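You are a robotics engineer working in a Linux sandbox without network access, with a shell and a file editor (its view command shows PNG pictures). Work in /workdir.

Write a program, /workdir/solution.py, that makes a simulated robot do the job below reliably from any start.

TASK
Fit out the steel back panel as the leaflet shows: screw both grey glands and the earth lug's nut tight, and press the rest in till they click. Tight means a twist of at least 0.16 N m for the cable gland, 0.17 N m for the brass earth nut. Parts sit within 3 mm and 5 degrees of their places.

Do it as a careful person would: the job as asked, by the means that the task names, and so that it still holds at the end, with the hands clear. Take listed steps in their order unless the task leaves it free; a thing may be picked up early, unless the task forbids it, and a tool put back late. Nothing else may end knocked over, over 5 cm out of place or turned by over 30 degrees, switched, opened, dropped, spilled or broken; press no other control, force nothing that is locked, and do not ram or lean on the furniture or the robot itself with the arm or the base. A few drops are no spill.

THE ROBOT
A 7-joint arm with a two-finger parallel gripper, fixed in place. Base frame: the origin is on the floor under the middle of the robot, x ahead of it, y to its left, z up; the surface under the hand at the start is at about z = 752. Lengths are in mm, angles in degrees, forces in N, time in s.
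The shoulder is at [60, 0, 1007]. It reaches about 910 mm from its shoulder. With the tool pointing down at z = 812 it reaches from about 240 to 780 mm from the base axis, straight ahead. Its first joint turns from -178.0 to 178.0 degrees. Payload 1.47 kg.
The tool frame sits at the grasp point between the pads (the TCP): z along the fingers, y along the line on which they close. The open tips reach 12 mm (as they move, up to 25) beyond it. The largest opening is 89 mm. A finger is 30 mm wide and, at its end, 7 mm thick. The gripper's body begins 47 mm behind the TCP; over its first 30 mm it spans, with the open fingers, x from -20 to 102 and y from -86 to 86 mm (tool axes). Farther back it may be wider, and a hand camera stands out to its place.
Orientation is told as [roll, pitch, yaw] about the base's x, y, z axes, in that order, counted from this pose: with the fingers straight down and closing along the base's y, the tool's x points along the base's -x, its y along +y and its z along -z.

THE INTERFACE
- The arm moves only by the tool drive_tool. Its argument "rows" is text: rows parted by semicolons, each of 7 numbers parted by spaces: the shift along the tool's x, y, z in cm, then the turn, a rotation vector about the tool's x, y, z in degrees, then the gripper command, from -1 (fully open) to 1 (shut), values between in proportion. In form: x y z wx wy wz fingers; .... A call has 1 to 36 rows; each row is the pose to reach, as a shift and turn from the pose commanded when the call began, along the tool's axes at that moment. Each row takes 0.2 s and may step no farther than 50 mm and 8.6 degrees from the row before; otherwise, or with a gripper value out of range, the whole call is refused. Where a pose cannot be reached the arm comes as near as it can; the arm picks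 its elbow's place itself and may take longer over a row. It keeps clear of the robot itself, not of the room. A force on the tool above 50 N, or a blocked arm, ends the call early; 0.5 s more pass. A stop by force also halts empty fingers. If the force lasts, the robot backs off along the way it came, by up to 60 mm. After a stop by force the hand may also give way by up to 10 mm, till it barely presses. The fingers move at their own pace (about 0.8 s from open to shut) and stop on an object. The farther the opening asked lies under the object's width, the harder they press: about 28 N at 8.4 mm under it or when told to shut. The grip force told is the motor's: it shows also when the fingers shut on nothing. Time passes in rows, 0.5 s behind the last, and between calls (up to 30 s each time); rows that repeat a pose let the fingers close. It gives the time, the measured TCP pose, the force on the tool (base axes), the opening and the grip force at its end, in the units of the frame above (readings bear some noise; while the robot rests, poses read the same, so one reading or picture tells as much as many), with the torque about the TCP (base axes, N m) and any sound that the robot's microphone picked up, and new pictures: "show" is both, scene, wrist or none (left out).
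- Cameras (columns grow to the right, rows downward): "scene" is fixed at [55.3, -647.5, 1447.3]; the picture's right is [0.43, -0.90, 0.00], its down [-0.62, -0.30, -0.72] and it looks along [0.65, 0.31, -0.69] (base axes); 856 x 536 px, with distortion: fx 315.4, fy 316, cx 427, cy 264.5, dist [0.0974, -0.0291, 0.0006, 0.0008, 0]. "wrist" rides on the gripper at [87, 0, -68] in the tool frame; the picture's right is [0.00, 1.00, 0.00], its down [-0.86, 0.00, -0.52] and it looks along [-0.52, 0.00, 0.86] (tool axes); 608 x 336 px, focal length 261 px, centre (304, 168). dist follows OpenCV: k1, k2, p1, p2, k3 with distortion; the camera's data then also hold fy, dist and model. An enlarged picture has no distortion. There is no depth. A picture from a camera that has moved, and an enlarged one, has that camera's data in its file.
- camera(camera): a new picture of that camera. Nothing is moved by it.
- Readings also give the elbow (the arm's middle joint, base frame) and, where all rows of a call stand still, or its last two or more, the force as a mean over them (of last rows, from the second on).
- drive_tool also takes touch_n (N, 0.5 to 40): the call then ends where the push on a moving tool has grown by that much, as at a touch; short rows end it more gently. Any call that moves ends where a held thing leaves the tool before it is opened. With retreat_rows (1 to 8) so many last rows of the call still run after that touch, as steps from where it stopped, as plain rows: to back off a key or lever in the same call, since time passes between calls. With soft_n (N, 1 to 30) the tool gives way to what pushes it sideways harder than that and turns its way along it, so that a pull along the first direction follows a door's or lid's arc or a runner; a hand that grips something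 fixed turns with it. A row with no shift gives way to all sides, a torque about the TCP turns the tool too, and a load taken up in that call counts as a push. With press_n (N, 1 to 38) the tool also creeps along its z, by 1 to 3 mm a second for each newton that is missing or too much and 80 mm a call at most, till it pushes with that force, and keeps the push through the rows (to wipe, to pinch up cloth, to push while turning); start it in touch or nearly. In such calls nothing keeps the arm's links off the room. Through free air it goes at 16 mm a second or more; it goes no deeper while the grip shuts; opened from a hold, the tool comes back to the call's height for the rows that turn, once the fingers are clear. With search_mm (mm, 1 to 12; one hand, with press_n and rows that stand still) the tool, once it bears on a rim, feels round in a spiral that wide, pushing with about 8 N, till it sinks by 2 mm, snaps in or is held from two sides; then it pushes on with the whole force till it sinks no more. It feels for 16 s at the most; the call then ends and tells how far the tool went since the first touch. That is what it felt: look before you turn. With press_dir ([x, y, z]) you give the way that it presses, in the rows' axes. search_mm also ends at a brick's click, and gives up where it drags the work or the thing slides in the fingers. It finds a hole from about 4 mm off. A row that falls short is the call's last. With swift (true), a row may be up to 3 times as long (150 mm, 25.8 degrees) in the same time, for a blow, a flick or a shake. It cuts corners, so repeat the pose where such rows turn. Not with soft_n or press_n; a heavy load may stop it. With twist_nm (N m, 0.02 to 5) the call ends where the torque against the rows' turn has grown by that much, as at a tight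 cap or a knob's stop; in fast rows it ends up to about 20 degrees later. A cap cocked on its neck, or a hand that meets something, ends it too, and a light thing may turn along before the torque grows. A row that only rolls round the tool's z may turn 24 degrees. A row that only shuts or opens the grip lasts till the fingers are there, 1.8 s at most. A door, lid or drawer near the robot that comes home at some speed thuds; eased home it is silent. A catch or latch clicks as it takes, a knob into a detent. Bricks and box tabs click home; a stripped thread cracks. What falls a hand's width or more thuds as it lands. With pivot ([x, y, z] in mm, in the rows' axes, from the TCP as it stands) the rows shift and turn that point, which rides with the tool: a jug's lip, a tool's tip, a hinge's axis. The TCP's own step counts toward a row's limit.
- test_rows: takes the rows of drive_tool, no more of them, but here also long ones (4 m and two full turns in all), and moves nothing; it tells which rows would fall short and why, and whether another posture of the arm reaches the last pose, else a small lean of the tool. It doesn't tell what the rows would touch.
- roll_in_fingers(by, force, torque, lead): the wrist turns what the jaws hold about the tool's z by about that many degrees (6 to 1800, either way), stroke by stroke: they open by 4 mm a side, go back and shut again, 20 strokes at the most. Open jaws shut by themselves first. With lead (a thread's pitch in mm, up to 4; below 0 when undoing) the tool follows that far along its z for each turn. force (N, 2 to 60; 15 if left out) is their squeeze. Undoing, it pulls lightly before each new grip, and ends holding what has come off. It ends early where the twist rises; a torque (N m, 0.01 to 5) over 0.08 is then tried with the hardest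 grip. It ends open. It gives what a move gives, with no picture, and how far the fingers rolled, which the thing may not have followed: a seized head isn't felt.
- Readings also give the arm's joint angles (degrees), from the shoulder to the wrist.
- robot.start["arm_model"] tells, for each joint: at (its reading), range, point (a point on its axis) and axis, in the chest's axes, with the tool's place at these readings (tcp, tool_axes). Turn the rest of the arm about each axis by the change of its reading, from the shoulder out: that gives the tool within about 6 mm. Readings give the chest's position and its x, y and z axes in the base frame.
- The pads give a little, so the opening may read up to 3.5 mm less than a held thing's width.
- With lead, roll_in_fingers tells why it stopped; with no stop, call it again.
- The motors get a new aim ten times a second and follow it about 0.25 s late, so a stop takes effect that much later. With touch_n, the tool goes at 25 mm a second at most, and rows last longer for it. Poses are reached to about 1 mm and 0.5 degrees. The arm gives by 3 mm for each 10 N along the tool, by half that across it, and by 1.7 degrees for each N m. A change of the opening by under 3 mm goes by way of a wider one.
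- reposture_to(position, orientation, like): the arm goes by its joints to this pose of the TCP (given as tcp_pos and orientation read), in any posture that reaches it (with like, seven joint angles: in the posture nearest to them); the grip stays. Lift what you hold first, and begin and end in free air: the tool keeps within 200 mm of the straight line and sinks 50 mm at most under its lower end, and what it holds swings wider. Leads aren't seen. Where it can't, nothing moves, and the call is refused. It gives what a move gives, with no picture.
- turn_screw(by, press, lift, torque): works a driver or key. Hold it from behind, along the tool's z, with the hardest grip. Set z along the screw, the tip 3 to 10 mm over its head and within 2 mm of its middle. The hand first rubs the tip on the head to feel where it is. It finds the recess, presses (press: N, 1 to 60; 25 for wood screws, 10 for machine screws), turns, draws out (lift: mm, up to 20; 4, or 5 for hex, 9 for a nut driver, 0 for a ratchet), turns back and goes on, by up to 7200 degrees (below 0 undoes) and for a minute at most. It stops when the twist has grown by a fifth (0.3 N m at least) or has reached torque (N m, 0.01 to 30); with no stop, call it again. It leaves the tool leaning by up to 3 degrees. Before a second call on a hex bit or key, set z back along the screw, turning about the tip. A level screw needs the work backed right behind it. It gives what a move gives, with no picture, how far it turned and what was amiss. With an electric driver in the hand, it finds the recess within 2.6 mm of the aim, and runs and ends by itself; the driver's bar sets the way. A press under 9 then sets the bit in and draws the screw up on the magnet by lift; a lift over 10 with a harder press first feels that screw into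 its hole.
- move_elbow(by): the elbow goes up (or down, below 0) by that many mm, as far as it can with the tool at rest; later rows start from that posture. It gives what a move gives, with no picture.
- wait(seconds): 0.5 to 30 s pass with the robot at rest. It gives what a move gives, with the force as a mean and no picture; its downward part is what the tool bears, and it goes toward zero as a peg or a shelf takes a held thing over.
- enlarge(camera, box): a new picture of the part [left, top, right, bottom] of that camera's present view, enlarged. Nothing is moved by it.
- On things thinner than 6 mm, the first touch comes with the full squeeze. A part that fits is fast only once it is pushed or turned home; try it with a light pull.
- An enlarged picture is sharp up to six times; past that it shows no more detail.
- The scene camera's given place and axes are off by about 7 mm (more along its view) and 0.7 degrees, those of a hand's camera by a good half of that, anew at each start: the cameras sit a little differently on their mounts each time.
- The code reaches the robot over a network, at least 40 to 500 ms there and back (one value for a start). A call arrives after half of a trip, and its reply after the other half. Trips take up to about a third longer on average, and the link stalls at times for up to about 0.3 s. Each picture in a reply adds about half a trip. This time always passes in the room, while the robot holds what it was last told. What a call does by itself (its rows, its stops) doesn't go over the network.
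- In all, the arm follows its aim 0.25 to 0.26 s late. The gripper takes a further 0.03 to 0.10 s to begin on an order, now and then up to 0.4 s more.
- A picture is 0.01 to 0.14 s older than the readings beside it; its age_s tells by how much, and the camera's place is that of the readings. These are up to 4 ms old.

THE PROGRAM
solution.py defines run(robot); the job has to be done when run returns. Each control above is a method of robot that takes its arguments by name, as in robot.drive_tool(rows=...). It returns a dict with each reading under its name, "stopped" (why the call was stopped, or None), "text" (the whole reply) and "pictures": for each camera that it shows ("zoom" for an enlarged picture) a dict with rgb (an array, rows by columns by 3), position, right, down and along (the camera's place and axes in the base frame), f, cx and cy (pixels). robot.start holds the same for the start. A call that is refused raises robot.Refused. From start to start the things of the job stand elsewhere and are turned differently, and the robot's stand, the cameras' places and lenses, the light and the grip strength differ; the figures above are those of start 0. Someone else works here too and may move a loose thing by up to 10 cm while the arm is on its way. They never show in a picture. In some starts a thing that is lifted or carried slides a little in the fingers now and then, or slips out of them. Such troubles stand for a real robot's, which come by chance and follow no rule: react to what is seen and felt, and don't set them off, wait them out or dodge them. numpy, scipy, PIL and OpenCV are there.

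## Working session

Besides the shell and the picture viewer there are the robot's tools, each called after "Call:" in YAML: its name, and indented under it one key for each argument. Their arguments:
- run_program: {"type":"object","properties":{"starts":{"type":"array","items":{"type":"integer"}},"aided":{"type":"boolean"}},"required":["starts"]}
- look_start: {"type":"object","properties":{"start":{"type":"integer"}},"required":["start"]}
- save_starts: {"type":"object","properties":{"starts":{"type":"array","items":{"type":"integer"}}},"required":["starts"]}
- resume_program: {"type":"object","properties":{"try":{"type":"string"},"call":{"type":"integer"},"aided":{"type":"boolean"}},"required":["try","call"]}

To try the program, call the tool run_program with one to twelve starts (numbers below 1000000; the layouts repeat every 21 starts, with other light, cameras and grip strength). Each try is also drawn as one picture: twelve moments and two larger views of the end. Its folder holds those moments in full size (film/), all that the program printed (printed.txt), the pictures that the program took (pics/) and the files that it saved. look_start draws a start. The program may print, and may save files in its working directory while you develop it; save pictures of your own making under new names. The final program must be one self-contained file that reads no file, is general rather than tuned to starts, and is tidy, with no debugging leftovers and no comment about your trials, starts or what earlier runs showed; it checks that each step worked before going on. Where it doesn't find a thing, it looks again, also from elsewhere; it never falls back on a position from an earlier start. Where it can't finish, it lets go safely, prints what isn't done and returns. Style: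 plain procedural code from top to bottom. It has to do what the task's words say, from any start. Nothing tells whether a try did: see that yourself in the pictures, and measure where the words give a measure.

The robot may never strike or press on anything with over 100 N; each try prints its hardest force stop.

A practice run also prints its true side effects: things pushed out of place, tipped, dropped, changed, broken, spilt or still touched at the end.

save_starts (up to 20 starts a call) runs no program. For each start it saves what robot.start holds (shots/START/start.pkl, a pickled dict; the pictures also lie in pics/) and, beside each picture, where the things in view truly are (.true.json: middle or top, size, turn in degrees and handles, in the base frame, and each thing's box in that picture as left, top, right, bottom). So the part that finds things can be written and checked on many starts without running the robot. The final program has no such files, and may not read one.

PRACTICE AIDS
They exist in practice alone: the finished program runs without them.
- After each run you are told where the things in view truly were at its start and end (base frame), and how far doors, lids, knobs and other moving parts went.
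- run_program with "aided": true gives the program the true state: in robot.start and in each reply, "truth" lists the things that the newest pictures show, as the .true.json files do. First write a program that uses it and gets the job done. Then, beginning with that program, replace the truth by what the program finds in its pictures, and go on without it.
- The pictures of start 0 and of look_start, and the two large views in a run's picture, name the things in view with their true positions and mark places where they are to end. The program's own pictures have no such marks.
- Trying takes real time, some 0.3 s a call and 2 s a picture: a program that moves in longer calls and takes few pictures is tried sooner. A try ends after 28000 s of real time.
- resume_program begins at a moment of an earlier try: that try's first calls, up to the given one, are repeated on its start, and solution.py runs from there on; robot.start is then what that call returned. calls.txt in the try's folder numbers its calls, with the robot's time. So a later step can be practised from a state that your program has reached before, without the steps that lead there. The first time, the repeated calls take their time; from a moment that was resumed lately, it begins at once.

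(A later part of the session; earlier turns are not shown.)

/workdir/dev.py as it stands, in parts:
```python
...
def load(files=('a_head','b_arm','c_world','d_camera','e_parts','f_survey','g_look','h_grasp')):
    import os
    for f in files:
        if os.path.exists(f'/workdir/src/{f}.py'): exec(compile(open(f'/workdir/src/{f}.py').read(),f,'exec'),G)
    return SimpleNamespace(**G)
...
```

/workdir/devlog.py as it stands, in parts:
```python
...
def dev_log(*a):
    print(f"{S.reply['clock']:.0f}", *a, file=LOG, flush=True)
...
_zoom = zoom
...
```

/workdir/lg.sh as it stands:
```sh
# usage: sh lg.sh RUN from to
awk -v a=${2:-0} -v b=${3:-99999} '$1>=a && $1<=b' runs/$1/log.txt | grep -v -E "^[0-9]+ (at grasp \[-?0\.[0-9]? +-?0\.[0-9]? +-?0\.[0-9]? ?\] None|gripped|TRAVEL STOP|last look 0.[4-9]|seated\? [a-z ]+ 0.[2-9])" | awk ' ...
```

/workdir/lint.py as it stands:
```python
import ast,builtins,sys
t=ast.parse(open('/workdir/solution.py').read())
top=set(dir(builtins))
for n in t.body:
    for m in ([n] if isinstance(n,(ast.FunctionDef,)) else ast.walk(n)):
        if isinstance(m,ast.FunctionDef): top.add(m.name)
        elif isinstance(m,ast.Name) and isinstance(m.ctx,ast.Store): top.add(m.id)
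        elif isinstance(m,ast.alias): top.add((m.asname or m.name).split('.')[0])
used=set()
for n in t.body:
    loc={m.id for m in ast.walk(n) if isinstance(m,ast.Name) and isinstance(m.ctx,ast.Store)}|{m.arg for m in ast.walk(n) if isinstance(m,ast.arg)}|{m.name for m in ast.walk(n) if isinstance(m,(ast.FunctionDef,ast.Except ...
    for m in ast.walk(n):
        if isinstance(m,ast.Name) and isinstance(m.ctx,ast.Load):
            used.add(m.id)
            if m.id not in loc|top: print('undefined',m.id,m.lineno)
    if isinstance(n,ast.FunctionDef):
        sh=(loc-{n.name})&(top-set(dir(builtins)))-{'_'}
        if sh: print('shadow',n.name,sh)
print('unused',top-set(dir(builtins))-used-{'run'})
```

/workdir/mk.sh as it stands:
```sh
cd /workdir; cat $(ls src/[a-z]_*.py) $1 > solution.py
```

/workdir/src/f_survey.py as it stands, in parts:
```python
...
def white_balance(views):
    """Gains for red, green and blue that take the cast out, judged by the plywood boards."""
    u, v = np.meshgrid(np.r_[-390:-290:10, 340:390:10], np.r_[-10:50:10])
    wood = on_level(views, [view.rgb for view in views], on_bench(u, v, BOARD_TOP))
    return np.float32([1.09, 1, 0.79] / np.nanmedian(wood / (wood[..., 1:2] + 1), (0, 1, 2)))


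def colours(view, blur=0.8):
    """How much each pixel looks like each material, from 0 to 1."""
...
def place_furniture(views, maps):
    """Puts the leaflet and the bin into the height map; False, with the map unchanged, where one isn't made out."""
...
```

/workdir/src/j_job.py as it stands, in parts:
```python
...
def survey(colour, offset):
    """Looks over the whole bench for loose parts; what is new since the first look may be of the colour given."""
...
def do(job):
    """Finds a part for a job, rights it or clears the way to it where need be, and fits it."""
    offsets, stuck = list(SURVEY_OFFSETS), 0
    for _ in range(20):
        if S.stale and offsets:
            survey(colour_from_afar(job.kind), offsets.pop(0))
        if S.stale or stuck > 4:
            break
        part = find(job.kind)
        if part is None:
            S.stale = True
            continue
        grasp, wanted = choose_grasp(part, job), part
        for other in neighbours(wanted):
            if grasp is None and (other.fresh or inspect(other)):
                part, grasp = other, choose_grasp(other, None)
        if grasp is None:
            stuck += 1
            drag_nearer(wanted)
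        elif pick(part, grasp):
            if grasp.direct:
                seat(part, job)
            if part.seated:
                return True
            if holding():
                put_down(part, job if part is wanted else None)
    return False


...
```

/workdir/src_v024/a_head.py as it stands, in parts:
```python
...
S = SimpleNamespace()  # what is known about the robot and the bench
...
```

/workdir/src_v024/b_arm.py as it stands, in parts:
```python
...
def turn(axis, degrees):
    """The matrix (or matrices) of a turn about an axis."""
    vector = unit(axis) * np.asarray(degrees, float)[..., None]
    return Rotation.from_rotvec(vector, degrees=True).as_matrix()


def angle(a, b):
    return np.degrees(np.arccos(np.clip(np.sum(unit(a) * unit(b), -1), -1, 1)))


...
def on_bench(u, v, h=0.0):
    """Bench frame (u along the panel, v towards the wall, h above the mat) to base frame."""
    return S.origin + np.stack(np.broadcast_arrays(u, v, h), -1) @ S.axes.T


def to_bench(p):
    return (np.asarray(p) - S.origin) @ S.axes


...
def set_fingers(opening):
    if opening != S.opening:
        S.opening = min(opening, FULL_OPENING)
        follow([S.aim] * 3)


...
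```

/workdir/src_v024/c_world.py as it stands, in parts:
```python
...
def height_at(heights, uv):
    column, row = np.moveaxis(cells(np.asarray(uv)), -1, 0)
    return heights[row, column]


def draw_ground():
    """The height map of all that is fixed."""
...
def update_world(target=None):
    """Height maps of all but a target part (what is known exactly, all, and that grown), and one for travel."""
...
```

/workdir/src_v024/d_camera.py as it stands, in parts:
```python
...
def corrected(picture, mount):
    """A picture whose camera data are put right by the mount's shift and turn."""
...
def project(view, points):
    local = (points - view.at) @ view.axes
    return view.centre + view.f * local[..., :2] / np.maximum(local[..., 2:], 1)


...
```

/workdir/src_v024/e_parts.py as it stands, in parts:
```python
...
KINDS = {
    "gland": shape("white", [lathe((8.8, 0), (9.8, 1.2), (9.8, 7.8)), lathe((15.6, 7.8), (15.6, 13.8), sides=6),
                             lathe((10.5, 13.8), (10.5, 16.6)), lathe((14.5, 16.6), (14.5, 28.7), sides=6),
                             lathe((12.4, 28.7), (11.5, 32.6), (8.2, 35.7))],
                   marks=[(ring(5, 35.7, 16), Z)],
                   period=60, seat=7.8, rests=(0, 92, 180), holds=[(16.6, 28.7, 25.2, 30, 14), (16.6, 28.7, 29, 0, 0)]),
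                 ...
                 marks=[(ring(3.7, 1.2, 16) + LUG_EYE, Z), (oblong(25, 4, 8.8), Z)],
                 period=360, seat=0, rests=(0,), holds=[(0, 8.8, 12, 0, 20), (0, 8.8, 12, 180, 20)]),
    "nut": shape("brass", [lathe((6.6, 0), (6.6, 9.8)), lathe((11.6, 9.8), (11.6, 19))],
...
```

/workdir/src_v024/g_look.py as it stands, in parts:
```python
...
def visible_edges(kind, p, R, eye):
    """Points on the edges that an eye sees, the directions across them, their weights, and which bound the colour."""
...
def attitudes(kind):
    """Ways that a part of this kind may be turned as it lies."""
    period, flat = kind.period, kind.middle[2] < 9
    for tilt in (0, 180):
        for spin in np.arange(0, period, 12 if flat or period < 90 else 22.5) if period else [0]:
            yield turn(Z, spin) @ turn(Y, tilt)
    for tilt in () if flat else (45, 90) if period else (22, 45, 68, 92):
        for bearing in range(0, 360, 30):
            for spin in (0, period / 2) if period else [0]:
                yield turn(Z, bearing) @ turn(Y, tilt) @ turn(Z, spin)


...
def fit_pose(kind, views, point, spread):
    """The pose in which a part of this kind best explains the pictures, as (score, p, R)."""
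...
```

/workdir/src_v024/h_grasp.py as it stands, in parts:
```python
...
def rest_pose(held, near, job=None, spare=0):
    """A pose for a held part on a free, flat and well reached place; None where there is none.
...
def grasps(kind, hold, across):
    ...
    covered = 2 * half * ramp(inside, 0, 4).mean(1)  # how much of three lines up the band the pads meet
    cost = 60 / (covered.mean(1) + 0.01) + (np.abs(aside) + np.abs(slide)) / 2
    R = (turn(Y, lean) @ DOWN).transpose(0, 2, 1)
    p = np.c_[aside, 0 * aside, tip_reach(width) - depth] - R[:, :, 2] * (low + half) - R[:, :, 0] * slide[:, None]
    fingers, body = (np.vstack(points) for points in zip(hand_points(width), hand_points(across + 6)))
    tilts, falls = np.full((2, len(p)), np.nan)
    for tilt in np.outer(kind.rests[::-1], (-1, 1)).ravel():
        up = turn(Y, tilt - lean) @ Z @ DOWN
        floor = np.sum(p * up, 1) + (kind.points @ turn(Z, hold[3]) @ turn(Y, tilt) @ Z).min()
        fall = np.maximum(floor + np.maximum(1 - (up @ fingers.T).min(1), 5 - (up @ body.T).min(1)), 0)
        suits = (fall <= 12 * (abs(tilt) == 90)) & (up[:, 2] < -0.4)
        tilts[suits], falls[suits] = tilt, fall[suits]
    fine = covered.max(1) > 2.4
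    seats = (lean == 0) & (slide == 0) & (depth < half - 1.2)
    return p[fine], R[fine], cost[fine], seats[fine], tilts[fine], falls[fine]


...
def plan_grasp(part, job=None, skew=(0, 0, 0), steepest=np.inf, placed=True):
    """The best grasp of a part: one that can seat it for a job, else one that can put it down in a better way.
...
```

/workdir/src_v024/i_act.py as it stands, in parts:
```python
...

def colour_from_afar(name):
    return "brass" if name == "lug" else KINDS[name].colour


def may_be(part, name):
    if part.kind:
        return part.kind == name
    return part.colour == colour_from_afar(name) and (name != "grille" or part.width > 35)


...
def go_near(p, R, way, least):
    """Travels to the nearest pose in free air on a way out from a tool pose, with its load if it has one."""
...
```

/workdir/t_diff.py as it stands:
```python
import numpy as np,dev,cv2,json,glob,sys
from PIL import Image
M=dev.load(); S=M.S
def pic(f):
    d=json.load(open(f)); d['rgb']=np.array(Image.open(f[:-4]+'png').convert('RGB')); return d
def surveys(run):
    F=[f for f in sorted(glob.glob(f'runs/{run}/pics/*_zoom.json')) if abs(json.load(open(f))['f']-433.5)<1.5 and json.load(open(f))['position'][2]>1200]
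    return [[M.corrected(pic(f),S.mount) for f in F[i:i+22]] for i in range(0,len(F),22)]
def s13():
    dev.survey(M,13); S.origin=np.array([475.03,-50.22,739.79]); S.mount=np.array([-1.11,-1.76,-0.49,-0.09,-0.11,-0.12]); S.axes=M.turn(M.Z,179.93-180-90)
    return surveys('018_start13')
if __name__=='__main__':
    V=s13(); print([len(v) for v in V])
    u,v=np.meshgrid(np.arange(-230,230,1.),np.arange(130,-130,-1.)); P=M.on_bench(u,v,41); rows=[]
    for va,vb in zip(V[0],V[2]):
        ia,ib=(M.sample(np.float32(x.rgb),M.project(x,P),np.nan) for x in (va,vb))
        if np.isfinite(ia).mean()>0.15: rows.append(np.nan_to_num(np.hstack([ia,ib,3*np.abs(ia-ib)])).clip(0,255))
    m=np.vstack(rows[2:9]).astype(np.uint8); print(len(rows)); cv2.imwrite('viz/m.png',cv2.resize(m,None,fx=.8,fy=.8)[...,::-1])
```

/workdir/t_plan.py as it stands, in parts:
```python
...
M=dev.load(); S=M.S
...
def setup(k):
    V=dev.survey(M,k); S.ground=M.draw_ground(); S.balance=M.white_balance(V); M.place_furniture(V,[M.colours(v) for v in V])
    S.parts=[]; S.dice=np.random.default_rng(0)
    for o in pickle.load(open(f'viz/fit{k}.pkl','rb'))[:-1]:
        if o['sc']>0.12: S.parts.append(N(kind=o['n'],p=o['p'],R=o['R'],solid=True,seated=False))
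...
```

```bash
cd /workdir && ls runs | tail -20
```

```text
022_start5
022_start6
022_start7
022_start9
023_start0
023_start10
023_start11
023_start13
023_start2
023_start5
023_start6
023_start8
024_start1
024_start24
024_start25
024_start33
024_start36
024_start38
024_start7
024_start9
```

```bash
cd /workdir && cat dev.py | head -80; cat t_diff2.py | head -60; nproc; free -g
```

```text
import pickle,glob,json,sys,re
from types import SimpleNamespace
G={}
def load(files=('a_head','b_arm','c_world','d_camera','e_parts','f_survey','g_look','h_grasp')):
    import os
    for f in files:
        if os.path.exists(f'/workdir/src/{f}.py'): exec(compile(open(f'/workdir/src/{f}.py').read(),f,'exec'),G)
    return SimpleNamespace(**G)
def setup(M,d):
    import numpy as np
    S=M.S; S.mount,S.origin,S.axes=d['mount'],d['origin'],d['axes']
    S.robot=SimpleNamespace(start=d['start'])
    S.shoulder=np.array(d['start']['chest position'])+np.array(d['start']['arm_model']['point'][0])@np.array(d['start']['chest axes'])
    return [M.corrected(p,S.mount) for p in d['views']]
def survey(M,k):
    f=sorted(glob.glob(f'/workdir/runs/*_start{k}/survey.pkl'))[-1]
    d=pickle.load(open(f,'rb')); return setup(M,d)
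def truth(k):
    L=[]
    for c in ('scene','wrist'):
        for t in json.load(open(f'/workdir/shots/{k%21}/pics/000_{c}.true.json'))['things']:
            if not any(t['name']==o['name'] and t['centre']==o['centre'] for o in L): L.append(t)
    return L
from t_diff import *
from types import SimpleNamespace as N
V=s13(); S.ground=M.draw_ground(); S.balance=M.white_balance(V[0]); maps=[M.colours(v) for v in V[0]]; M.place_furniture(V[0],maps)
first=[p for p in M.spot_parts(V[0],maps) if p.solid]
seated=[N(kind=k,p=M.on_bench(u,v,30-M.KINDS[k].seat),R=S.axes) for k,u,v in M.PLACES]
for i,n in ((1,3),(2,4),(3,4)):
    now=[p for p in M.spot_parts(V[i],[M.colours(v) for v in V[i]]) if p.solid]
    for known in (first+now+seated[:n],first+seated[2:n]):
        print(i,[(*M.to_bench(p.p).round().tolist(),round(p.score-1,2)) for p in M.spot_changes(V[0],V[i],known,'blue')])
2
               total        used        free      shared  buff/cache   available
Mem:               3           0           3           0           0           3
Swap:              0           0           0
```

```bash
cd /workdir && sh lg.sh 024_start1 0 99999 420 | head -60; ls runs/024_start1 | head -40; ls runs/024_start1/pics | wc -l
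```

```text
54 cal 0.114 [11, 12, 10, 7, 11, 5, 10, 10, 9] [ 1.74 1.99 -4.13 -0.03 0.02 -0.15] [441.2 299.7 739.7]
54 origin [441.22 299.66 739.73] mount [ 1.74 1.99 -4.13 -0.03 0.02 -0.15] yaw 225.0
54 which 1
116 furniture [ 32 219] 2 0.97 [468 222] 2 0.75
116 SURVEY black:1.45/54@-322,86 blue:1.09/28@-90,162 blue:1.09/30@-168,152 blue:1.09/31@-168,-138 white:0.97/28@52,-174 black:0.93/25@-318,226 black:0.93/24@-422,-10 white:0.92/22@292,190 white:0.92/20@454,78 black:0.92/24@-222,-182 brass:0.91/23@220,-34 green:0.91/24@314,-170 white:0.86/24@226,-168 red:0.85/23@464,-132 white:0.78/20@388,-156 black:0.60/23@-266,-90 green:0.27/20@368,356 black:0.23/20@260,36 black:0.
142 inspect brass 1.00 -> lug 0.64 [282.8 95.3 27.9] t0 3 e[-0.4 -0.9 0.6] t0
142 --- grasp lug direct True lean 0 tool 0 x 10 open 26 rest 0
179 DROP lug [ 420. -150. 80.]
239 SURVEY black:1.44/53@-340,86 blue:1.10/31@-90,162 blue:1.09/30@-168,152 blue:1.08/31@-168,-138 white:0.96/27@52,-176 white:0.93/22@292,190 black:0.93/24@-422,-8 brass:0.93/23@220,-34 black:0.92/24@-318,226 green:0.92/24@314,-170 black:0.92/24@-222,-182 white:0.91/20@454,78 white:0.85/24@226,-168 red:0.85/23@464,-132 white:0.79/20@386,-158 green:0.68/20@436,-162 black:0.60/23@-266,-90 white:0.36/20@448,-144 green:
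279 inspect brass 1.00 -> lug -0.06 [299.5 111.2 26.6] t4 5 no truth
351 SURVEY black:1.46/56@-336,86 blue:1.10/30@-90,162 blue:1.10/31@-168,152 blue:1.09/31@-168,-138 black:1.01/25@-422,-8 white:0.94/22@292,190 black:0.93/24@-222,-182 green:0.92/23@316,-170 black:0.92/23@-318,226 white:0.91/20@454,78 white:0.89/28@52,-176 brass:0.87/23@220,-34 red:0.87/23@464,-132 white:0.83/24@224,-170 white:0.82/20@386,-158 green:0.71/20@434,-162 black:0.63/23@-266,-90 black:0.27/20@260,36 black:0.
371 inspect brass 0.87 -> nut 0.64 [221.3 -34.4 20.5] t53 3 no truth
412 inspect brass 0.30 -> lug -0.06 [294.1 109.4 27. ] t16 5 no truth
485 SURVEY black:1.46/56@-336,86 blue:1.10/30@-90,162 blue:1.09/30@-168,152 blue:1.08/31@-168,-138 white:0.97/28@52,-174 white:0.93/22@292,190 black:0.93/23@-422,-8 black:0.93/25@-318,226 green:0.92/24@314,-170 black:0.92/23@-222,-182 white:0.92/20@454,78 brass:0.91/23@220,-34 white:0.85/24@226,-168 red:0.85/23@464,-132 white:0.78/20@386,-158 green:0.69/20@436,-160 black:0.59/23@-266,-90 white:0.36/20@448,-144 green:
507 inspect brass 0.91 -> nut 0.63 [221.1 -34.3 20.6] t53 3 no truth
550 inspect brass 0.30 -> lug -0.07 [269.1 111.3 28. ] t8 5 no truth
619 SURVEY black:1.46/56@-336,86 blue:1.10/30@-168,152 blue:1.08/30@-168,-138 blue:1.08/29@-90,164 black:0.95/24@-422,-8 green:0.95/25@314,-170 white:0.94/23@292,190 white:0.94/27@52,-174 black:0.94/23@-318,226 black:0.94/23@-222,-182 red:0.93/24@466,-132 brass:0.91/24@220,-34 white:0.85/26@224,-168 white:0.85/20@386,-158 white:0.82/20@456,78 green:0.69/20@434,-160 white:0.67/20@252,442 black:0.61/23@-266,-90 white:0
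641 inspect brass 0.91 -> nut 0.57 [221.6 -34.4 20.3] t55 3 no truth
680 inspect brass 0.30 -> lug -0.06 [278.5 108.7 27.9] t176 5 no truth
749 SURVEY black:1.46/56@-334,86 blue:1.10/30@-90,162 blue:1.09/30@-168,152 blue:1.09/31@-168,-138 white:0.96/27@52,-176 black:0.93/23@-422,-8 black:0.92/23@-222,-182 white:0.92/22@292,190 black:0.92/23@-318,226 green:0.92/24@314,-170 white:0.92/20@454,78 brass:0.92/23@220,-34 white:0.86/24@226,-168 red:0.85/23@464,-132 white:0.77/20@386,-158 green:0.68/20@436,-162 black:0.60/23@-266,-90 white:0.36/20@448,-144 green:
769 inspect brass 0.92 -> nut 0.67 [221.3 -34.4 20.6] t53 3 no truth
809 inspect brass 0.30 -> lug -0.03 [274.1 107.9 28.8] t44 5 no truth
825 heard [] cpu 203
calls.txt
film
film.png
log.txt
ov_001_insp.jpg
ov_002_insp.jpg
ov_003_insp.jpg
ov_004_insp.jpg
ov_005_insp.jpg
ov_006_insp.jpg
ov_007_insp.jpg
ov_008_insp.jpg
ov_009_insp.jpg
ov_010_insp.jpg
ov_011_insp.jpg
ov_012_insp.jpg
ov_013_insp.jpg
ov_014_insp.jpg
ov_015_insp.jpg
ov_016_insp.jpg
ov_017_insp.jpg
ov_018_insp.jpg
ov_019_insp.jpg
ov_020_insp.jpg
ov_021_insp.jpg
ov_022_insp.jpg
ov_023_insp.jpg
ov_024_insp.jpg
ov_025_insp.jpg
pics
printed.txt
solution.py
370
```

```bash
cd /workdir && sh lg.sh 024_start9 0 99999 200 | head -90; cat t_diff.py
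```

```text
40 cal 0.154 [8, 9, 8, 11, 7, 12, 11, 9, 11] [-5.29 -0.7 -2.2 0.05 0.03 -0.01] [574.7 200. 739.6]
40 origin [574.71 199.97 739.62] mount [-5.29 -0.7 -2.2 0.05 0.03 -0.01] yaw 179.95
40 which 9
85 furniture [ 64 201] -3 0.93 [468 222] 1 0.77
85 SURVEY black:1.47/57@-250,228 black:1.34/44@-328,84 blue:1.11/30@-368,-150 blue:1.10/29@-48,-138 blue:1.10/31@-442,-126 green:0.93/24@324,-194 red:0.92/24@390,-180 black:0.92/24@-150,-140 black:0.9
102 inspect brass 1.00 -> lug 0.61 [282.8 95.1 27.9] t1 3 e[-0.5 0. 0.5] t0
102 --- grasp lug direct True lean 0 tool 0 x 10 open 26 rest 0
127 DROP lug [215. 70. 94.]
168 SURVEY black:1.47/57@-248,226 black:1.34/44@-328,84 blue:1.11/29@-368,-150 blue:1.11/31@-442,-126 blue:1.10/29@-48,-138 green:0.94/24@324,-194 red:0.92/24@390,-180 black:0.92/24@-150,-140 white:0.
197 inspect brass 1.85 -> lug 0.13 [221.1 82.1 12.5] t165 5 e[14.6 0.8 -9.9] t90
223 inspect brass 0.86 -> nut 0.58 [198. 133.8 10.8] t62 3 no truth
258 inspect brass 1.00 -> lug -0.06 [269.1 112.5 27.4] t160 5 no truth
281 inspect white 0.88 -> clip 0.80 [232. 145.1 11.3] t2 3 e[-0.4 -0.2 -0.1] t0
281 --- grasp lug None
281 --- grasp nut direct False lean 60 tool 2 x -10 open 35 rest 0
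301 at grasp [ 0.1 -0.1 -1.6] stopped in row 4: the force on the tool changed by as much as was asked; the commanded pose now lies on the row's line, as far along as the tool got
314 hold 0.40 [-0.1 0.2 -0. ] 0.0 no truth
319 put [470. -52. 0.] [0.1 0.3 0.7] [0.0, -0.2, 0.5] True
359 SURVEY black:1.47/57@-250,228 black:1.34/44@-332,84 blue:1.11/30@-440,-126 blue:1.09/30@-370,-150 blue:1.09/30@-48,-138 white:0.95/27@126,-174 black:0.95/25@-64,160 black:0.91/25@-150,-140 green:0
374 inspect brass 0.87 -> nut 0.68 [469.5 -52.8 9.4] t0 3 no truth
407 inspect brass 0.30 -> lug -0.06 [269.7 110.6 28. ] t4 5 no truth
442 inspect brass 0.29 -> lug -0.08 [119.7 11.1 38.7] t21 5 no truth
484 inspect brass 0.26 -> lug -0.08 [-231.7 -220.8 5.5] t6 5 no truth
525 inspect brass 0.24 -> lug -0.06 [ -19.9 -228.1 6.6] t16 5 no truth
570 SURVEY black:1.47/57@-250,228 black:1.34/44@-330,84 blue:1.11/30@-368,-150 blue:1.10/31@-442,-126 blue:1.10/29@-48,-140 green:0.94/23@324,-192 red:0.92/24@390,-180 black:0.92/23@-150,-140 black:0.
602 inspect brass 1.86 -> lug 0.16 [223.1 70.2 18.7] t5 5 e[ 2.7 -1.2 -3.7] t90
624 inspect white 0.88 -> clip 0.81 [231.9 145.1 11.2] t0 3 e[-0.4 -0. -0.2] t0
624 --- grasp lug direct False lean 0 tool 0 x -0 open 32 rest 0
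636 last look 0.08 [-0. 0.3 -0. ]
645 at grasp [ 0.4 0.5 -0. ] None
653 hold 0.20 [-4. -0.3 0. ] -0.5 e[ 0.5 0. -2.8] t90
655 put [ 503. -149. 0.] [-2.7 2.9 15. ] [0.4, 0.1, 0.0] True
679 inspect brass 0.16 -> lug 0.09 [ 509.1 -145.6 4.8] t178 5 e[ -1.4 -1. -17.6] t90
723 SURVEY black:1.47/57@-246,224 black:1.34/44@-322,84 blue:1.11/30@-48,-138 blue:1.11/30@-440,-126 blue:1.10/30@-370,-150 green:0.97/24@324,-192 white:0.93/23@252,-140 black:0.91/24@-150,-140 black:
739 inspect brass 0.90 -> nut 0.65 [469.4 -52.7 9.4] t1 3 no truth
773 inspect brass 0.30 -> lug -0.06 [270.4 109.8 27. ] t3 5 no truth
773 inspect: no views brass [372. 362. 15.]
811 inspect brass 0.23 -> lug -0.02 [-357.3 66.4 13.9] t177 5 no truth
841 inspect brass 0.22 -> lug -0.02 [-287.2 131.6 15.2] t157 5 no truth
878 inspect brass 0.22 -> lug -0.02 [-380. 124.6 20.1] t19 5 no truth
910 inspect brass 0.22 -> lug 0.03 [-261.1 131.7 14.1] t167 5 no truth
951 SURVEY black:1.47/57@-248,226 black:1.34/44@-328,84 blue:1.10/29@-368,-150 blue:1.10/29@-48,-140 blue:1.10/30@-442,-126 green:0.95/24@324,-192 red:0.91/23@390,-180 black:0.91/24@-150,-140 black:0.
966 inspect brass 0.89 -> nut 0.66 [469.4 -52.7 9.6] t0 3 no truth
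996 inspect brass 0.30 -> lug -0.06 [270.5 109.9 27. ] t3 5 no truth
1041 inspect brass 0.30 -> lug 0.06 [ 509. -145.9 5.1] t173 5 e[ -1.7 -0.9 -17.3] t90
1057 heard [] cpu 393
import numpy as np,dev,cv2,json,glob,sys
from PIL import Image
M=dev.load(); S=M.S
def pic(f):
    d=json.load(open(f)); d['rgb']=np.array(Image.open(f[:-4]+'png').convert('RGB')); return d
def surveys(run):
    F=[f for f in sorted(glob.glob(f'runs/{run}/pics/*_zoom.json')) if abs(json.load(open(f))['f']-433.5)<1.5 and json.load(open(f))['position'][2]>1200]
    return [[M.corrected(pic(f),S.mount) for f in F[i:i+22]] for i in range(0,len(F),22)]
def s13():
    dev.survey(M,13); S.origin=np.array([475.03,-50.22,739.79]); S.mount=np.array([-1.11,-1.76,-0.49,-0.09,-0.11,-0.12]); S.axes=M.turn(M.Z,179.93-180-90)
    return surveys('018_start13')
if __name__=='__main__':
    V=s13(); print([len(v) for v in V])
    u,v=np.meshgrid(np.arange(-230,230,1.),np.arange(130,-130,-1.)); P=M.on_bench(u,v,41); rows=[]
    for va,vb in zip(V[0],V[2]):
        ia,ib=(M.sample(np.float32(x.rgb),M.project(x,P),np.nan) for x in (va,vb))
        if np.isfinite(ia).mean()>0.15: rows.append(np.nan_to_num(np.hstack([ia,ib,3*np.abs(ia-ib)])).clip(0,255))
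    m=np.vstack(rows[2:9]).astype(np.uint8); print(len(rows)); cv2.imwrite('viz/m.png',cv2.resize(m,None,fx=.8,fy=.8)[...,::-1])
```

```bash
cd /workdir && python3 - <<'EOF'
import re
def sub(f, a, b):
    s = open(f).read(); assert s.count(a) == 1, (f, a, s.count(a)); open(f, 'w').write(s.replace(a, b))
sub('src/i_act.py', '''def colour_from_afar(name):
    return "brass" if name == "lug" else KINDS[name].colour
''', '''def colours_from_afar(name):
    return ("brass", "green") if name == "lug" else (KINDS[name].colour,)
''')
sub('src/i_act.py', 'part.colour == colour_from_afar(name) and', 'part.colour in colours_from_afar(name) and')
sub('src/j_job.py', 'survey(colour_from_afar(job.kind), offsets.pop(0))', 'survey(colours_from_afar(job.kind)[0], offsets.pop(0))')
sub('src/g_look.py', '''    for tilt in () if flat else (45, 90) if period else (22, 45, 68, 92):
        for bearing in range(0, 360, 30):
            for spin in (0, period / 2) if period else [0]:
''', '''    for tilt in () if flat and period < 360 else (45, 90) if period else (22, 45, 68, 92):
        for bearing in range(0, 360, 30):
            for spin in np.arange(0, period, min(period / 2, 90)) if period else [0]:
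''')
sub('src/e_parts.py', 'period=360, seat=0, rests=(0,),', 'period=360, seat=0, rests=(0, 90),')
sub('src/h_grasp.py', '''        floor = np.sum(p * up, 1) + (kind.points @ turn(Z, hold[3]) @ turn(Y, tilt) @ Z).min()
''', '''        levels = kind.points @ turn(Z, hold[3]) @ turn(Y, tilt) @ Z
        if levels.min() + levels.max() < -1 and abs(tilt) == 90:  # the lug doesn't stand on its ring
            continue
        floor = np.sum(p * up, 1) + levels.min()
''')
EOF
cat t_up.py; cat t_plan.py | head -40; grep -n "zoom\|enlarge" runs/024_start9/calls.txt | sed -n 50,62p | cut -c1-160
```

```text
import numpy as np,dev,time
from t_plan import *
setup(11)
for kind in ('buffer','nut','clip','red lamp','gland','grommet','grille'):
    K=M.KINDS[kind]; R=M.turn(M.Y,180); top=K.points[:,2].max()
    part=N(kind=kind,p=M.on_bench(470,-60,top),R=R,solid=True,seated=False); S.parts=[part]; M.update_world(part)
    job=N(kind=kind,p=M.on_bench(*[j[1:] for j in JOBS if j[0]==kind][0],30-K.seat if kind!='nut' else 31.2)); s=kind; t=time.time()
    for it in range(4):
        g=M.plan_grasp(part,job)
        if g is None: s+=' NONE'; break
        s+=f" [lean {M.angle(g.R[:,2],-M.Z):.0f} tool {M.angle(g.pose[1][:,2],-M.Z):.0f} x{(g.p+g.R@K.middle)[0]:.0f} fall {g.fall:.1f}"
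        if g.direct: s+=' direct]'; break
        part.p,part.R=M.rest_pose(g,part.p,job); s+=f" ->{M.angle(g.up,M.Z):.0f} at {M.to_bench(part.p).round()}]"
    print(s,round(time.time()-t))
import numpy as np,dev,sys,time,pickle,os
from types import SimpleNamespace as N
M=dev.load(); S=M.S
NAME={'gland':'gland','grommet':'grommet','clip':'clip','grille':'grille','green':'green lamp','red':'red lamp','lug':'lug','nut':'nut','buffer':'buffer'}
JOBS=[('gland',112,-62),('gland',48,-62),('grommet',-15,-62),('grommet',-65,-62),('grommet',-115,-62),('clip',130,0),('clip',75,0),('clip',20,0),('grille',-70,52),('green lamp',40,62),('red lamp',95,62),('lug',-131,0),('nut',-155,0),('buffer',168,83),('buffer',-168,83),('buffer',168,-83),('buffer',-168,-83)]
def setup(k):
    V=dev.survey(M,k); S.ground=M.draw_ground(); S.balance=M.white_balance(V); M.place_furniture(V,[M.colours(v) for v in V])
    S.parts=[]; S.dice=np.random.default_rng(0)
    for o in pickle.load(open(f'viz/fit{k}.pkl','rb'))[:-1]:
        if o['sc']>0.12: S.parts.append(N(kind=o['n'],p=o['p'],R=o['R'],solid=True,seated=False))
def run(k):
    setup(k)
    for kind,u,v in JOBS:
        K=M.KINDS[kind]; job=N(kind=kind,p=M.on_bench(u,v,30-K.seat if kind!='nut' else 31.2))
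        c=[p for p in S.parts if p.kind==kind and not p.seated]
        if not c: print('no',kind); continue
        part=c[0]; s=f"{k} {kind} {M.to_bench(part.p).round()} t{M.angle(part.R[:,2],M.Z):.0f}:"; t=time.time()
        for it in range(4):
            M.update_world(part); g=next(filter(None,(M.plan_grasp(part,None if any(sk) else job,sk) for sk in M.SKEWS)),None)
            if g is None: s+=' NONE'; break
            s+=f" [lean {M.angle(g.R[:,2],-M.Z):.0f} tool {M.angle(g.pose[1][:,2],-M.Z):.0f} x{(g.p+g.R@K.middle)[0]:.0f} op{g.opening-g.width:.0f}"
            if g.direct: s+=' direct]'; break
            part.p,part.R=M.rest_pose(g,part.p,job); s+=f" ->{M.angle(g.up,M.Z):.0f} at {M.to_bench(part.p).round()}]"
        part.p,part.R,part.seated=job.p,S.axes,True
        if it or 'NONE' in s or 'tool 0' not in s or g.opening-g.across<6: print(s,f'{time.time()-t:.0f}s')
for k in sys.argv[1:]: run(int(k))
130:130 154.9 s enlarge
133:133 158.8 s enlarge
134:134 158.9 s enlarge
137:137 161.4 s enlarge
138:138 161.5 s enlarge
141:141 164.2 s enlarge
142:142 164.3 s enlarge
145:145 168.4 s enlarge
146:146 168.5 s enlarge
149:149 177.7 s enlarge
152:152 180.9 s enlarge
155:155 184.1 s enlarge
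158:158 194.0 s enlarge
```

```bash
cd /workdir && cat > t_lug2.py <<'EOF'
import numpy as np,dev,time
from t_plan import *
setup(11)
K=M.KINDS['lug']; print(K.middle, len(list(M.attitudes(K))), len(list(M.attitudes(M.KINDS['clip']))), len(list(M.attitudes(M.KINDS['gland']))))
job=N(kind='lug',p=M.on_bench(-131,0,30))
for name,R0 in (('flat',np.eye(3)),('upside',M.turn(M.Y,180)),('end',M.turn(M.Y,90)),('side',M.turn(M.X,90))):
  for yaw in (0,100,200):
    R=M.turn(M.Z,yaw)@R0
    part=N(kind='lug',p=M.on_bench(470,-60,-(K.points@R[2]).min()),R=R,solid=True,seated=False); S.parts=[part]; M.update_world(part)
    s=f'{name} {yaw} ringz {(R@M.LUG_EYE)[2]:.0f}'; t=time.time()
    for it in range(4):
        g=M.plan_grasp(part,job)
        if g is None: s+=' NONE'; break
        s+=f" [lean {M.angle(g.R[:,2],-M.Z):.0f} tool {M.angle(g.pose[1][:,2],-M.Z):.0f} x{(g.p)[0]:.0f} fall {g.fall:.1f}"
        if g.direct: s+=' direct]'; break
        part.p,part.R=M.rest_pose(g,part.p,job); s+=f" ->{M.angle(g.up,M.Z):.0f} ringz {(part.R@M.LUG_EYE)[2]:.0f} at {M.to_bench(part.p).round()}]"
    print(s,round(time.time()-t))
EOF
python3 t_lug2.py; ls runs/024_start9/pics | grep json | sed -n 50,64p
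```

```text
147_zoom.json
151_zoom.json
152_zoom.json
155_zoom.json
156_zoom.json
160_zoom.json
161_zoom.json
164_zoom.json
165_zoom.json
168_zoom.json
169_zoom.json
173_zoom.json
176_zoom.json
179_zoom.json
183_zoom.jsonTraceback (most recent call last):
  File "/workdir/t_lug2.py", line 3, in <module>
    setup(11)
    ~~~~~^^^^
  File "/workdir/t_plan.py", line 7, in setup
    V=dev.survey(M,k); S.ground=M.draw_ground(); S.balance=M.white_balance(V); M.place_furniture(V,[M.colours(v) for v in V])
                                                                               ~~~~~~~~~~~~~~~~~^^^^^^^^^^^^^^^^^^^^^^^^^^^^^
  File "f_survey", line 67, in place_furniture
NameError: name 'dev_log' is not defined
```

```bash
cd /workdir && sed -i 's/^G={}$/G={"dev_log":lambda *a:None}/' dev.py && python3 t_lug2.py
```

```text
[-9.65  0.    4.4 ] 156 64 58
flat 0 ringz 0 [lean 0 tool 0 x0 fall 0.0 direct] 0
flat 100 ringz 0 [lean 0 tool 0 x0 fall 0.0 direct] 0
flat 200 ringz 0 [lean 0 tool 0 x0 fall 0.0 direct] 0
upside 0 ringz 0 [lean 120 tool 60 x-6 fall 0.0 ->90 ringz 24 at [ 480. -146.   12.]] [lean 60 tool 30 x-14 fall 0.0 ->0 ringz 0 at [ 485. -150.    0.]] [lean 0 tool 0 x0 fall 0.0 direct] 3
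upside 100 ringz 0 [lean 150 tool 30 x4 fall 5.9 ->90 ringz 24 at [ 477. -139.   12.]] [lean 60 tool 30 x-14 fall 0.0 ->0 ringz 0 at [ 485. -150.    0.]] [lean 0 tool 0 x0 fall 0.0 direct] 4
upside 200 ringz 0 NONE 0
end 0 ringz 24 [lean 60 tool 30 x-14 fall 0.0 ->0 ringz 0 at [ 485. -150.    0.]] [lean 0 tool 0 x0 fall 0.0 direct] 2
end 100 ringz 24 [lean 60 tool 30 x-14 fall 0.0 ->0 ringz 0 at [ 485. -150.    0.]] [lean 0 tool 0 x0 fall 0.0 direct] 2
end 200 ringz 24 [lean 90 tool 0 x-4 fall 0.0 ->90 ringz 24 at [ 481. -146.   12.]] [lean 60 tool 30 x-14 fall 0.0 ->0 ringz 0 at [ 485. -150.    0.]] [lean 0 tool 0 x0 fall 0.0 direct] 4
side 0 ringz 0 NONE 0
side 100 ringz 0 NONE 0
side 200 ringz 0 NONE 0
```

```bash
cd /workdir && cat > t_lug3.py <<'EOF'
import numpy as np,dev,time,glob,json,cv2,re
from t_diff import pic,M,S,surveys
import pickle
run='024_start9'
dev.survey(M,9); S.origin=np.array([574.71,199.97,739.62]); S.mount=np.array([-5.29,-0.7,-2.2,0.05,0.03,-0.01]); S.axes=M.turn(M.Z,179.95-270)
V=surveys(run); S.ground=M.draw_ground(); S.balance=M.white_balance(V[0]); M.place_furniture(V[0],[M.colours(v) for v in V[0]]); S.parts=[]; M.update_world()
calls={int(l.split(':')[0]):float(l.split()[1]) for l in open(f'runs/{run}/calls.txt') if 'enlarge' in l}
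F=sorted(glob.glob(f'runs/{run}/pics/*_zoom.json'),key=lambda f:int(re.findall(r'(\d+)_zoom',f)[0])); T=sorted(calls.values()); print(len(F),len(T))
K=M.KINDS['lug']; rows=[]
for t0,t1,uvh in ((169,197,(215,80,20)),(571,602,(215,75,20)),(656,679,(503,-149,10)),(86,102,(285,95,27)),(224,258,(285,95,27)),(198,223,(198,134,12))):
    views=[M.corrected(pic(f),S.mount) for f,t in zip(F,T) if t0<=t<=t1]
    for n in (3,5):
        t=time.time(); sc,p,R=M.fit_pose(K,views[:n],M.on_bench(*uvh),(15,15))
        print(t0,n,round(sc,2),M.to_bench(p+R@K.middle).round(1),(R.T@S.axes).round(1).tolist(),round(time.time()-t))
    ims=[]
    for view in (views*2)[:5]:
        at,ac,w,b=M.visible_edges(K,p,R,view.at); im=view.rgb.copy()
        for q in M.project(view,at): cv2.circle(im,tuple((q*16).astype(int)),24,(255,0,255),-1,cv2.LINE_AA,4)
        ims.append(cv2.resize(im[:,136:472],(240,240)))
    rows.append(np.hstack(ims))
cv2.imwrite('viz/m.png',np.vstack(rows[:4])[...,::-1])
EOF
python3 t_lug3.py
```

```text
Traceback (most recent call last):
  File "/workdir/t_lug3.py", line 7, in <module>
    calls={int(l.split(':')[0]):float(l.split()[1]) for l in open(f'runs/{run}/calls.txt') if 'enlarge' in l}
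           ~~~^^^^^^^^^^^^^^^^^
ValueError: invalid literal for int() with base 10: '2 4.1 s enlarge\n'
```

```bash
cd /workdir && sed -i "s/int(l.split(':')\[0\]):/int(l.split()[0]):/" t_lug3.py && python3 t_lug3.py
```

```text
243 243
169 3 0.48 [222.2  66.6  22.5] [[0.0, -0.0, -1.0], [-0.1, 1.0, -0.0], [1.0, 0.1, 0.0]] 8
169 5 0.5 [222.1  66.5  22.5] [[0.0, 0.0, -1.0], [0.0, 1.0, 0.0], [1.0, -0.0, 0.0]] 12
571 3 0.46 [222.2  67.   22.5] [[0.0, 0.0, -1.0], [-0.1, 1.0, 0.0], [1.0, 0.1, 0.0]] 8
571 5 0.49 [222.   66.8  22.6] [[0.0, 0.0, -1.0], [-0.0, 1.0, 0.0], [1.0, 0.0, 0.0]] 9
656 3 0.59 [ 507.5 -144.2   22.4] [[-0.0, 0.0, -1.0], [0.7, 0.7, -0.0], [0.7, -0.7, -0.0]] 5
656 5 0.59 [ 507.6 -144.3   22.3] [[-0.0, 0.0, -1.0], [0.7, 0.7, -0.0], [0.7, -0.7, -0.0]] 5
86 3 0.62 [282.8  95.   28. ] [[1.0, -0.0, 0.0], [0.0, 1.0, 0.0], [-0.0, -0.0, 1.0]] 2
86 5 0.62 [282.8  95.   28. ] [[1.0, -0.0, 0.0], [0.0, 1.0, 0.0], [-0.0, -0.0, 1.0]] 2
224 3 -0.02 [287.5 112.   29.5] [[0.9, 0.1, 0.3], [-0.3, 0.3, 0.9], [0.0, -0.9, 0.3]] 4
224 5 -0.02 [272.8 110.5  29.3] [[-1.0, 0.0, 0.1], [0.0, -0.6, 0.8], [0.1, 0.8, 0.6]] 5
198 3 0.12 [189.7 131.9  17.8] [[0.7, -0.0, -0.7], [0.0, 1.0, 0.0], [0.7, -0.0, 0.7]] 4
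198 5 0.12 [189.7 131.9  17.8] [[0.7, -0.0, -0.7], [0.0, 1.0, 0.0], [0.7, -0.0, 0.7]] 4Traceback (most recent call last):
  File "/workdir/t_lug3.py", line 21, in <module>
    cv2.imwrite('viz/m.png',np.vstack(rows[:4])[...,::-1])
                            ~~~~~~~~~^^^^^^^^^^
    return _nx.concatenate(arrs, 0, dtype=dtype, casting=casting)
           ~~~~~~~~~~~~~~~^^^^^^^^^^^^^^^^^^^^^^^^^^^^^^^^^^^^^^^
ValueError: all the input array dimensions except for the concatenation axis must match exactly, but along dimension 1, the array at index 0 has size 1200 and the array at index 3 has size 960
```

```bash
cd /workdir && cat > x_test.py <<'EOF'

TCPS = {TCPLIST}
def which():
    return next((k for k in TCPS if np.linalg.norm(np.array(TCPS[k]) - S.robot.start["tcp_pos"]) < 2), None)
LUGS = (1, 9, 7, 2)
def dev_jobs(jobs):
    k = which(); dev_log("which", k)
    S.dev_rng = np.random.default_rng(100 + k)
    return [jobs[11]] + [jobs[12]] * (k == 9) if k in LUGS else [jobs[i] for i in {0: (0, 2, 5, 11, 12), 5: (1, 3, 7, 8, 11), 6: (4, 6, 9, 11, 13), 8: (0, 5, 10, 11, 16)}[k]]
_seat = seat
SEEN = []
def seat(part, job):
    k, rng = which(), S.dev_rng
    n = sum(j is job for j in SEEN)
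    if n < (4 if k in LUGS and job.kind == "lug" else 0 if job.kind == "lug" or k in LUGS else 1):
        SEEN.append(job)
        a, b = to_bench(S.p), to_bench(job.p)
        for _ in range(10):
            u, v, _ = b + (a - b) * rng.uniform(0, 0.8 if k in LUGS else 0.5) + np.r_[rng.normal(0, 12, 2), 0]
            if n == 0 and k in (1, 9): u, v = {1: (420, -150), 9: (215, 70)}[k]
            if k == 5 and job.kind == "grommet" or k == 8 and job.kind == "clip": u, v = -70, 52
            R = S.R if k not in LUGS or (n == 0 and k in (1, 9)) else S.R @ turn([X, Y][rng.integers(2)], rng.choice([-55, -40, 40, 55]))
            if go_near(on_bench(u, v, height_at(S.room, np.array([u, v])) + 25), R, Z, rng.uniform(20, 45)):
                dev_log("DROP", job.kind, to_bench(S.p).round(), round(angle(R[:, 2], -Z)))
                set_fingers(S.held.width + 35)
                S.held, S.stale = None, True
                return
    return _seat(part, job)
EOF
python3 - <<'EOF'
import pickle
T={k:[round(x) for x in pickle.load(open(f'/workdir/shots/{k}/start.pkl','rb'))['tcp_pos']] for k in (1,9,7,2,0,5,6,8)}
print(T)
s=open('/workdir/x_test.py').read().replace('{TCPLIST}',str(T)); open('/workdir/x_test.py','w').write(s)
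EOF
sh mk.sh "devlog.py x_test.py" && python3 lint.py
```

```text
{1: [532, -40, 1037], 9: [381, 135, 1086], 7: [451, 74, 1086], 2: [374, -343, 1073], 0: [381, 362, 1049], 5: [438, 22, 1094], 6: [454, -87, 1018], 8: [391, -14, 1095]}
shadow on_bench {'u'}
shadow draw_ground {'u'}
shadow map_places {'u'}
shadow pattern_shift {'u'}
shadow hole_pixels {'u'}
shadow locate_panel {'u'}
shadow overview {'u'}
shadow white_balance {'u'}
shadow find_front_edge {'u'}
shadow inspect {'u'}
shadow lug_turn {'u'}
shadow list_jobs {'u'}
shadow seat {'u'}
unused {'_zoom', 'os'}
```

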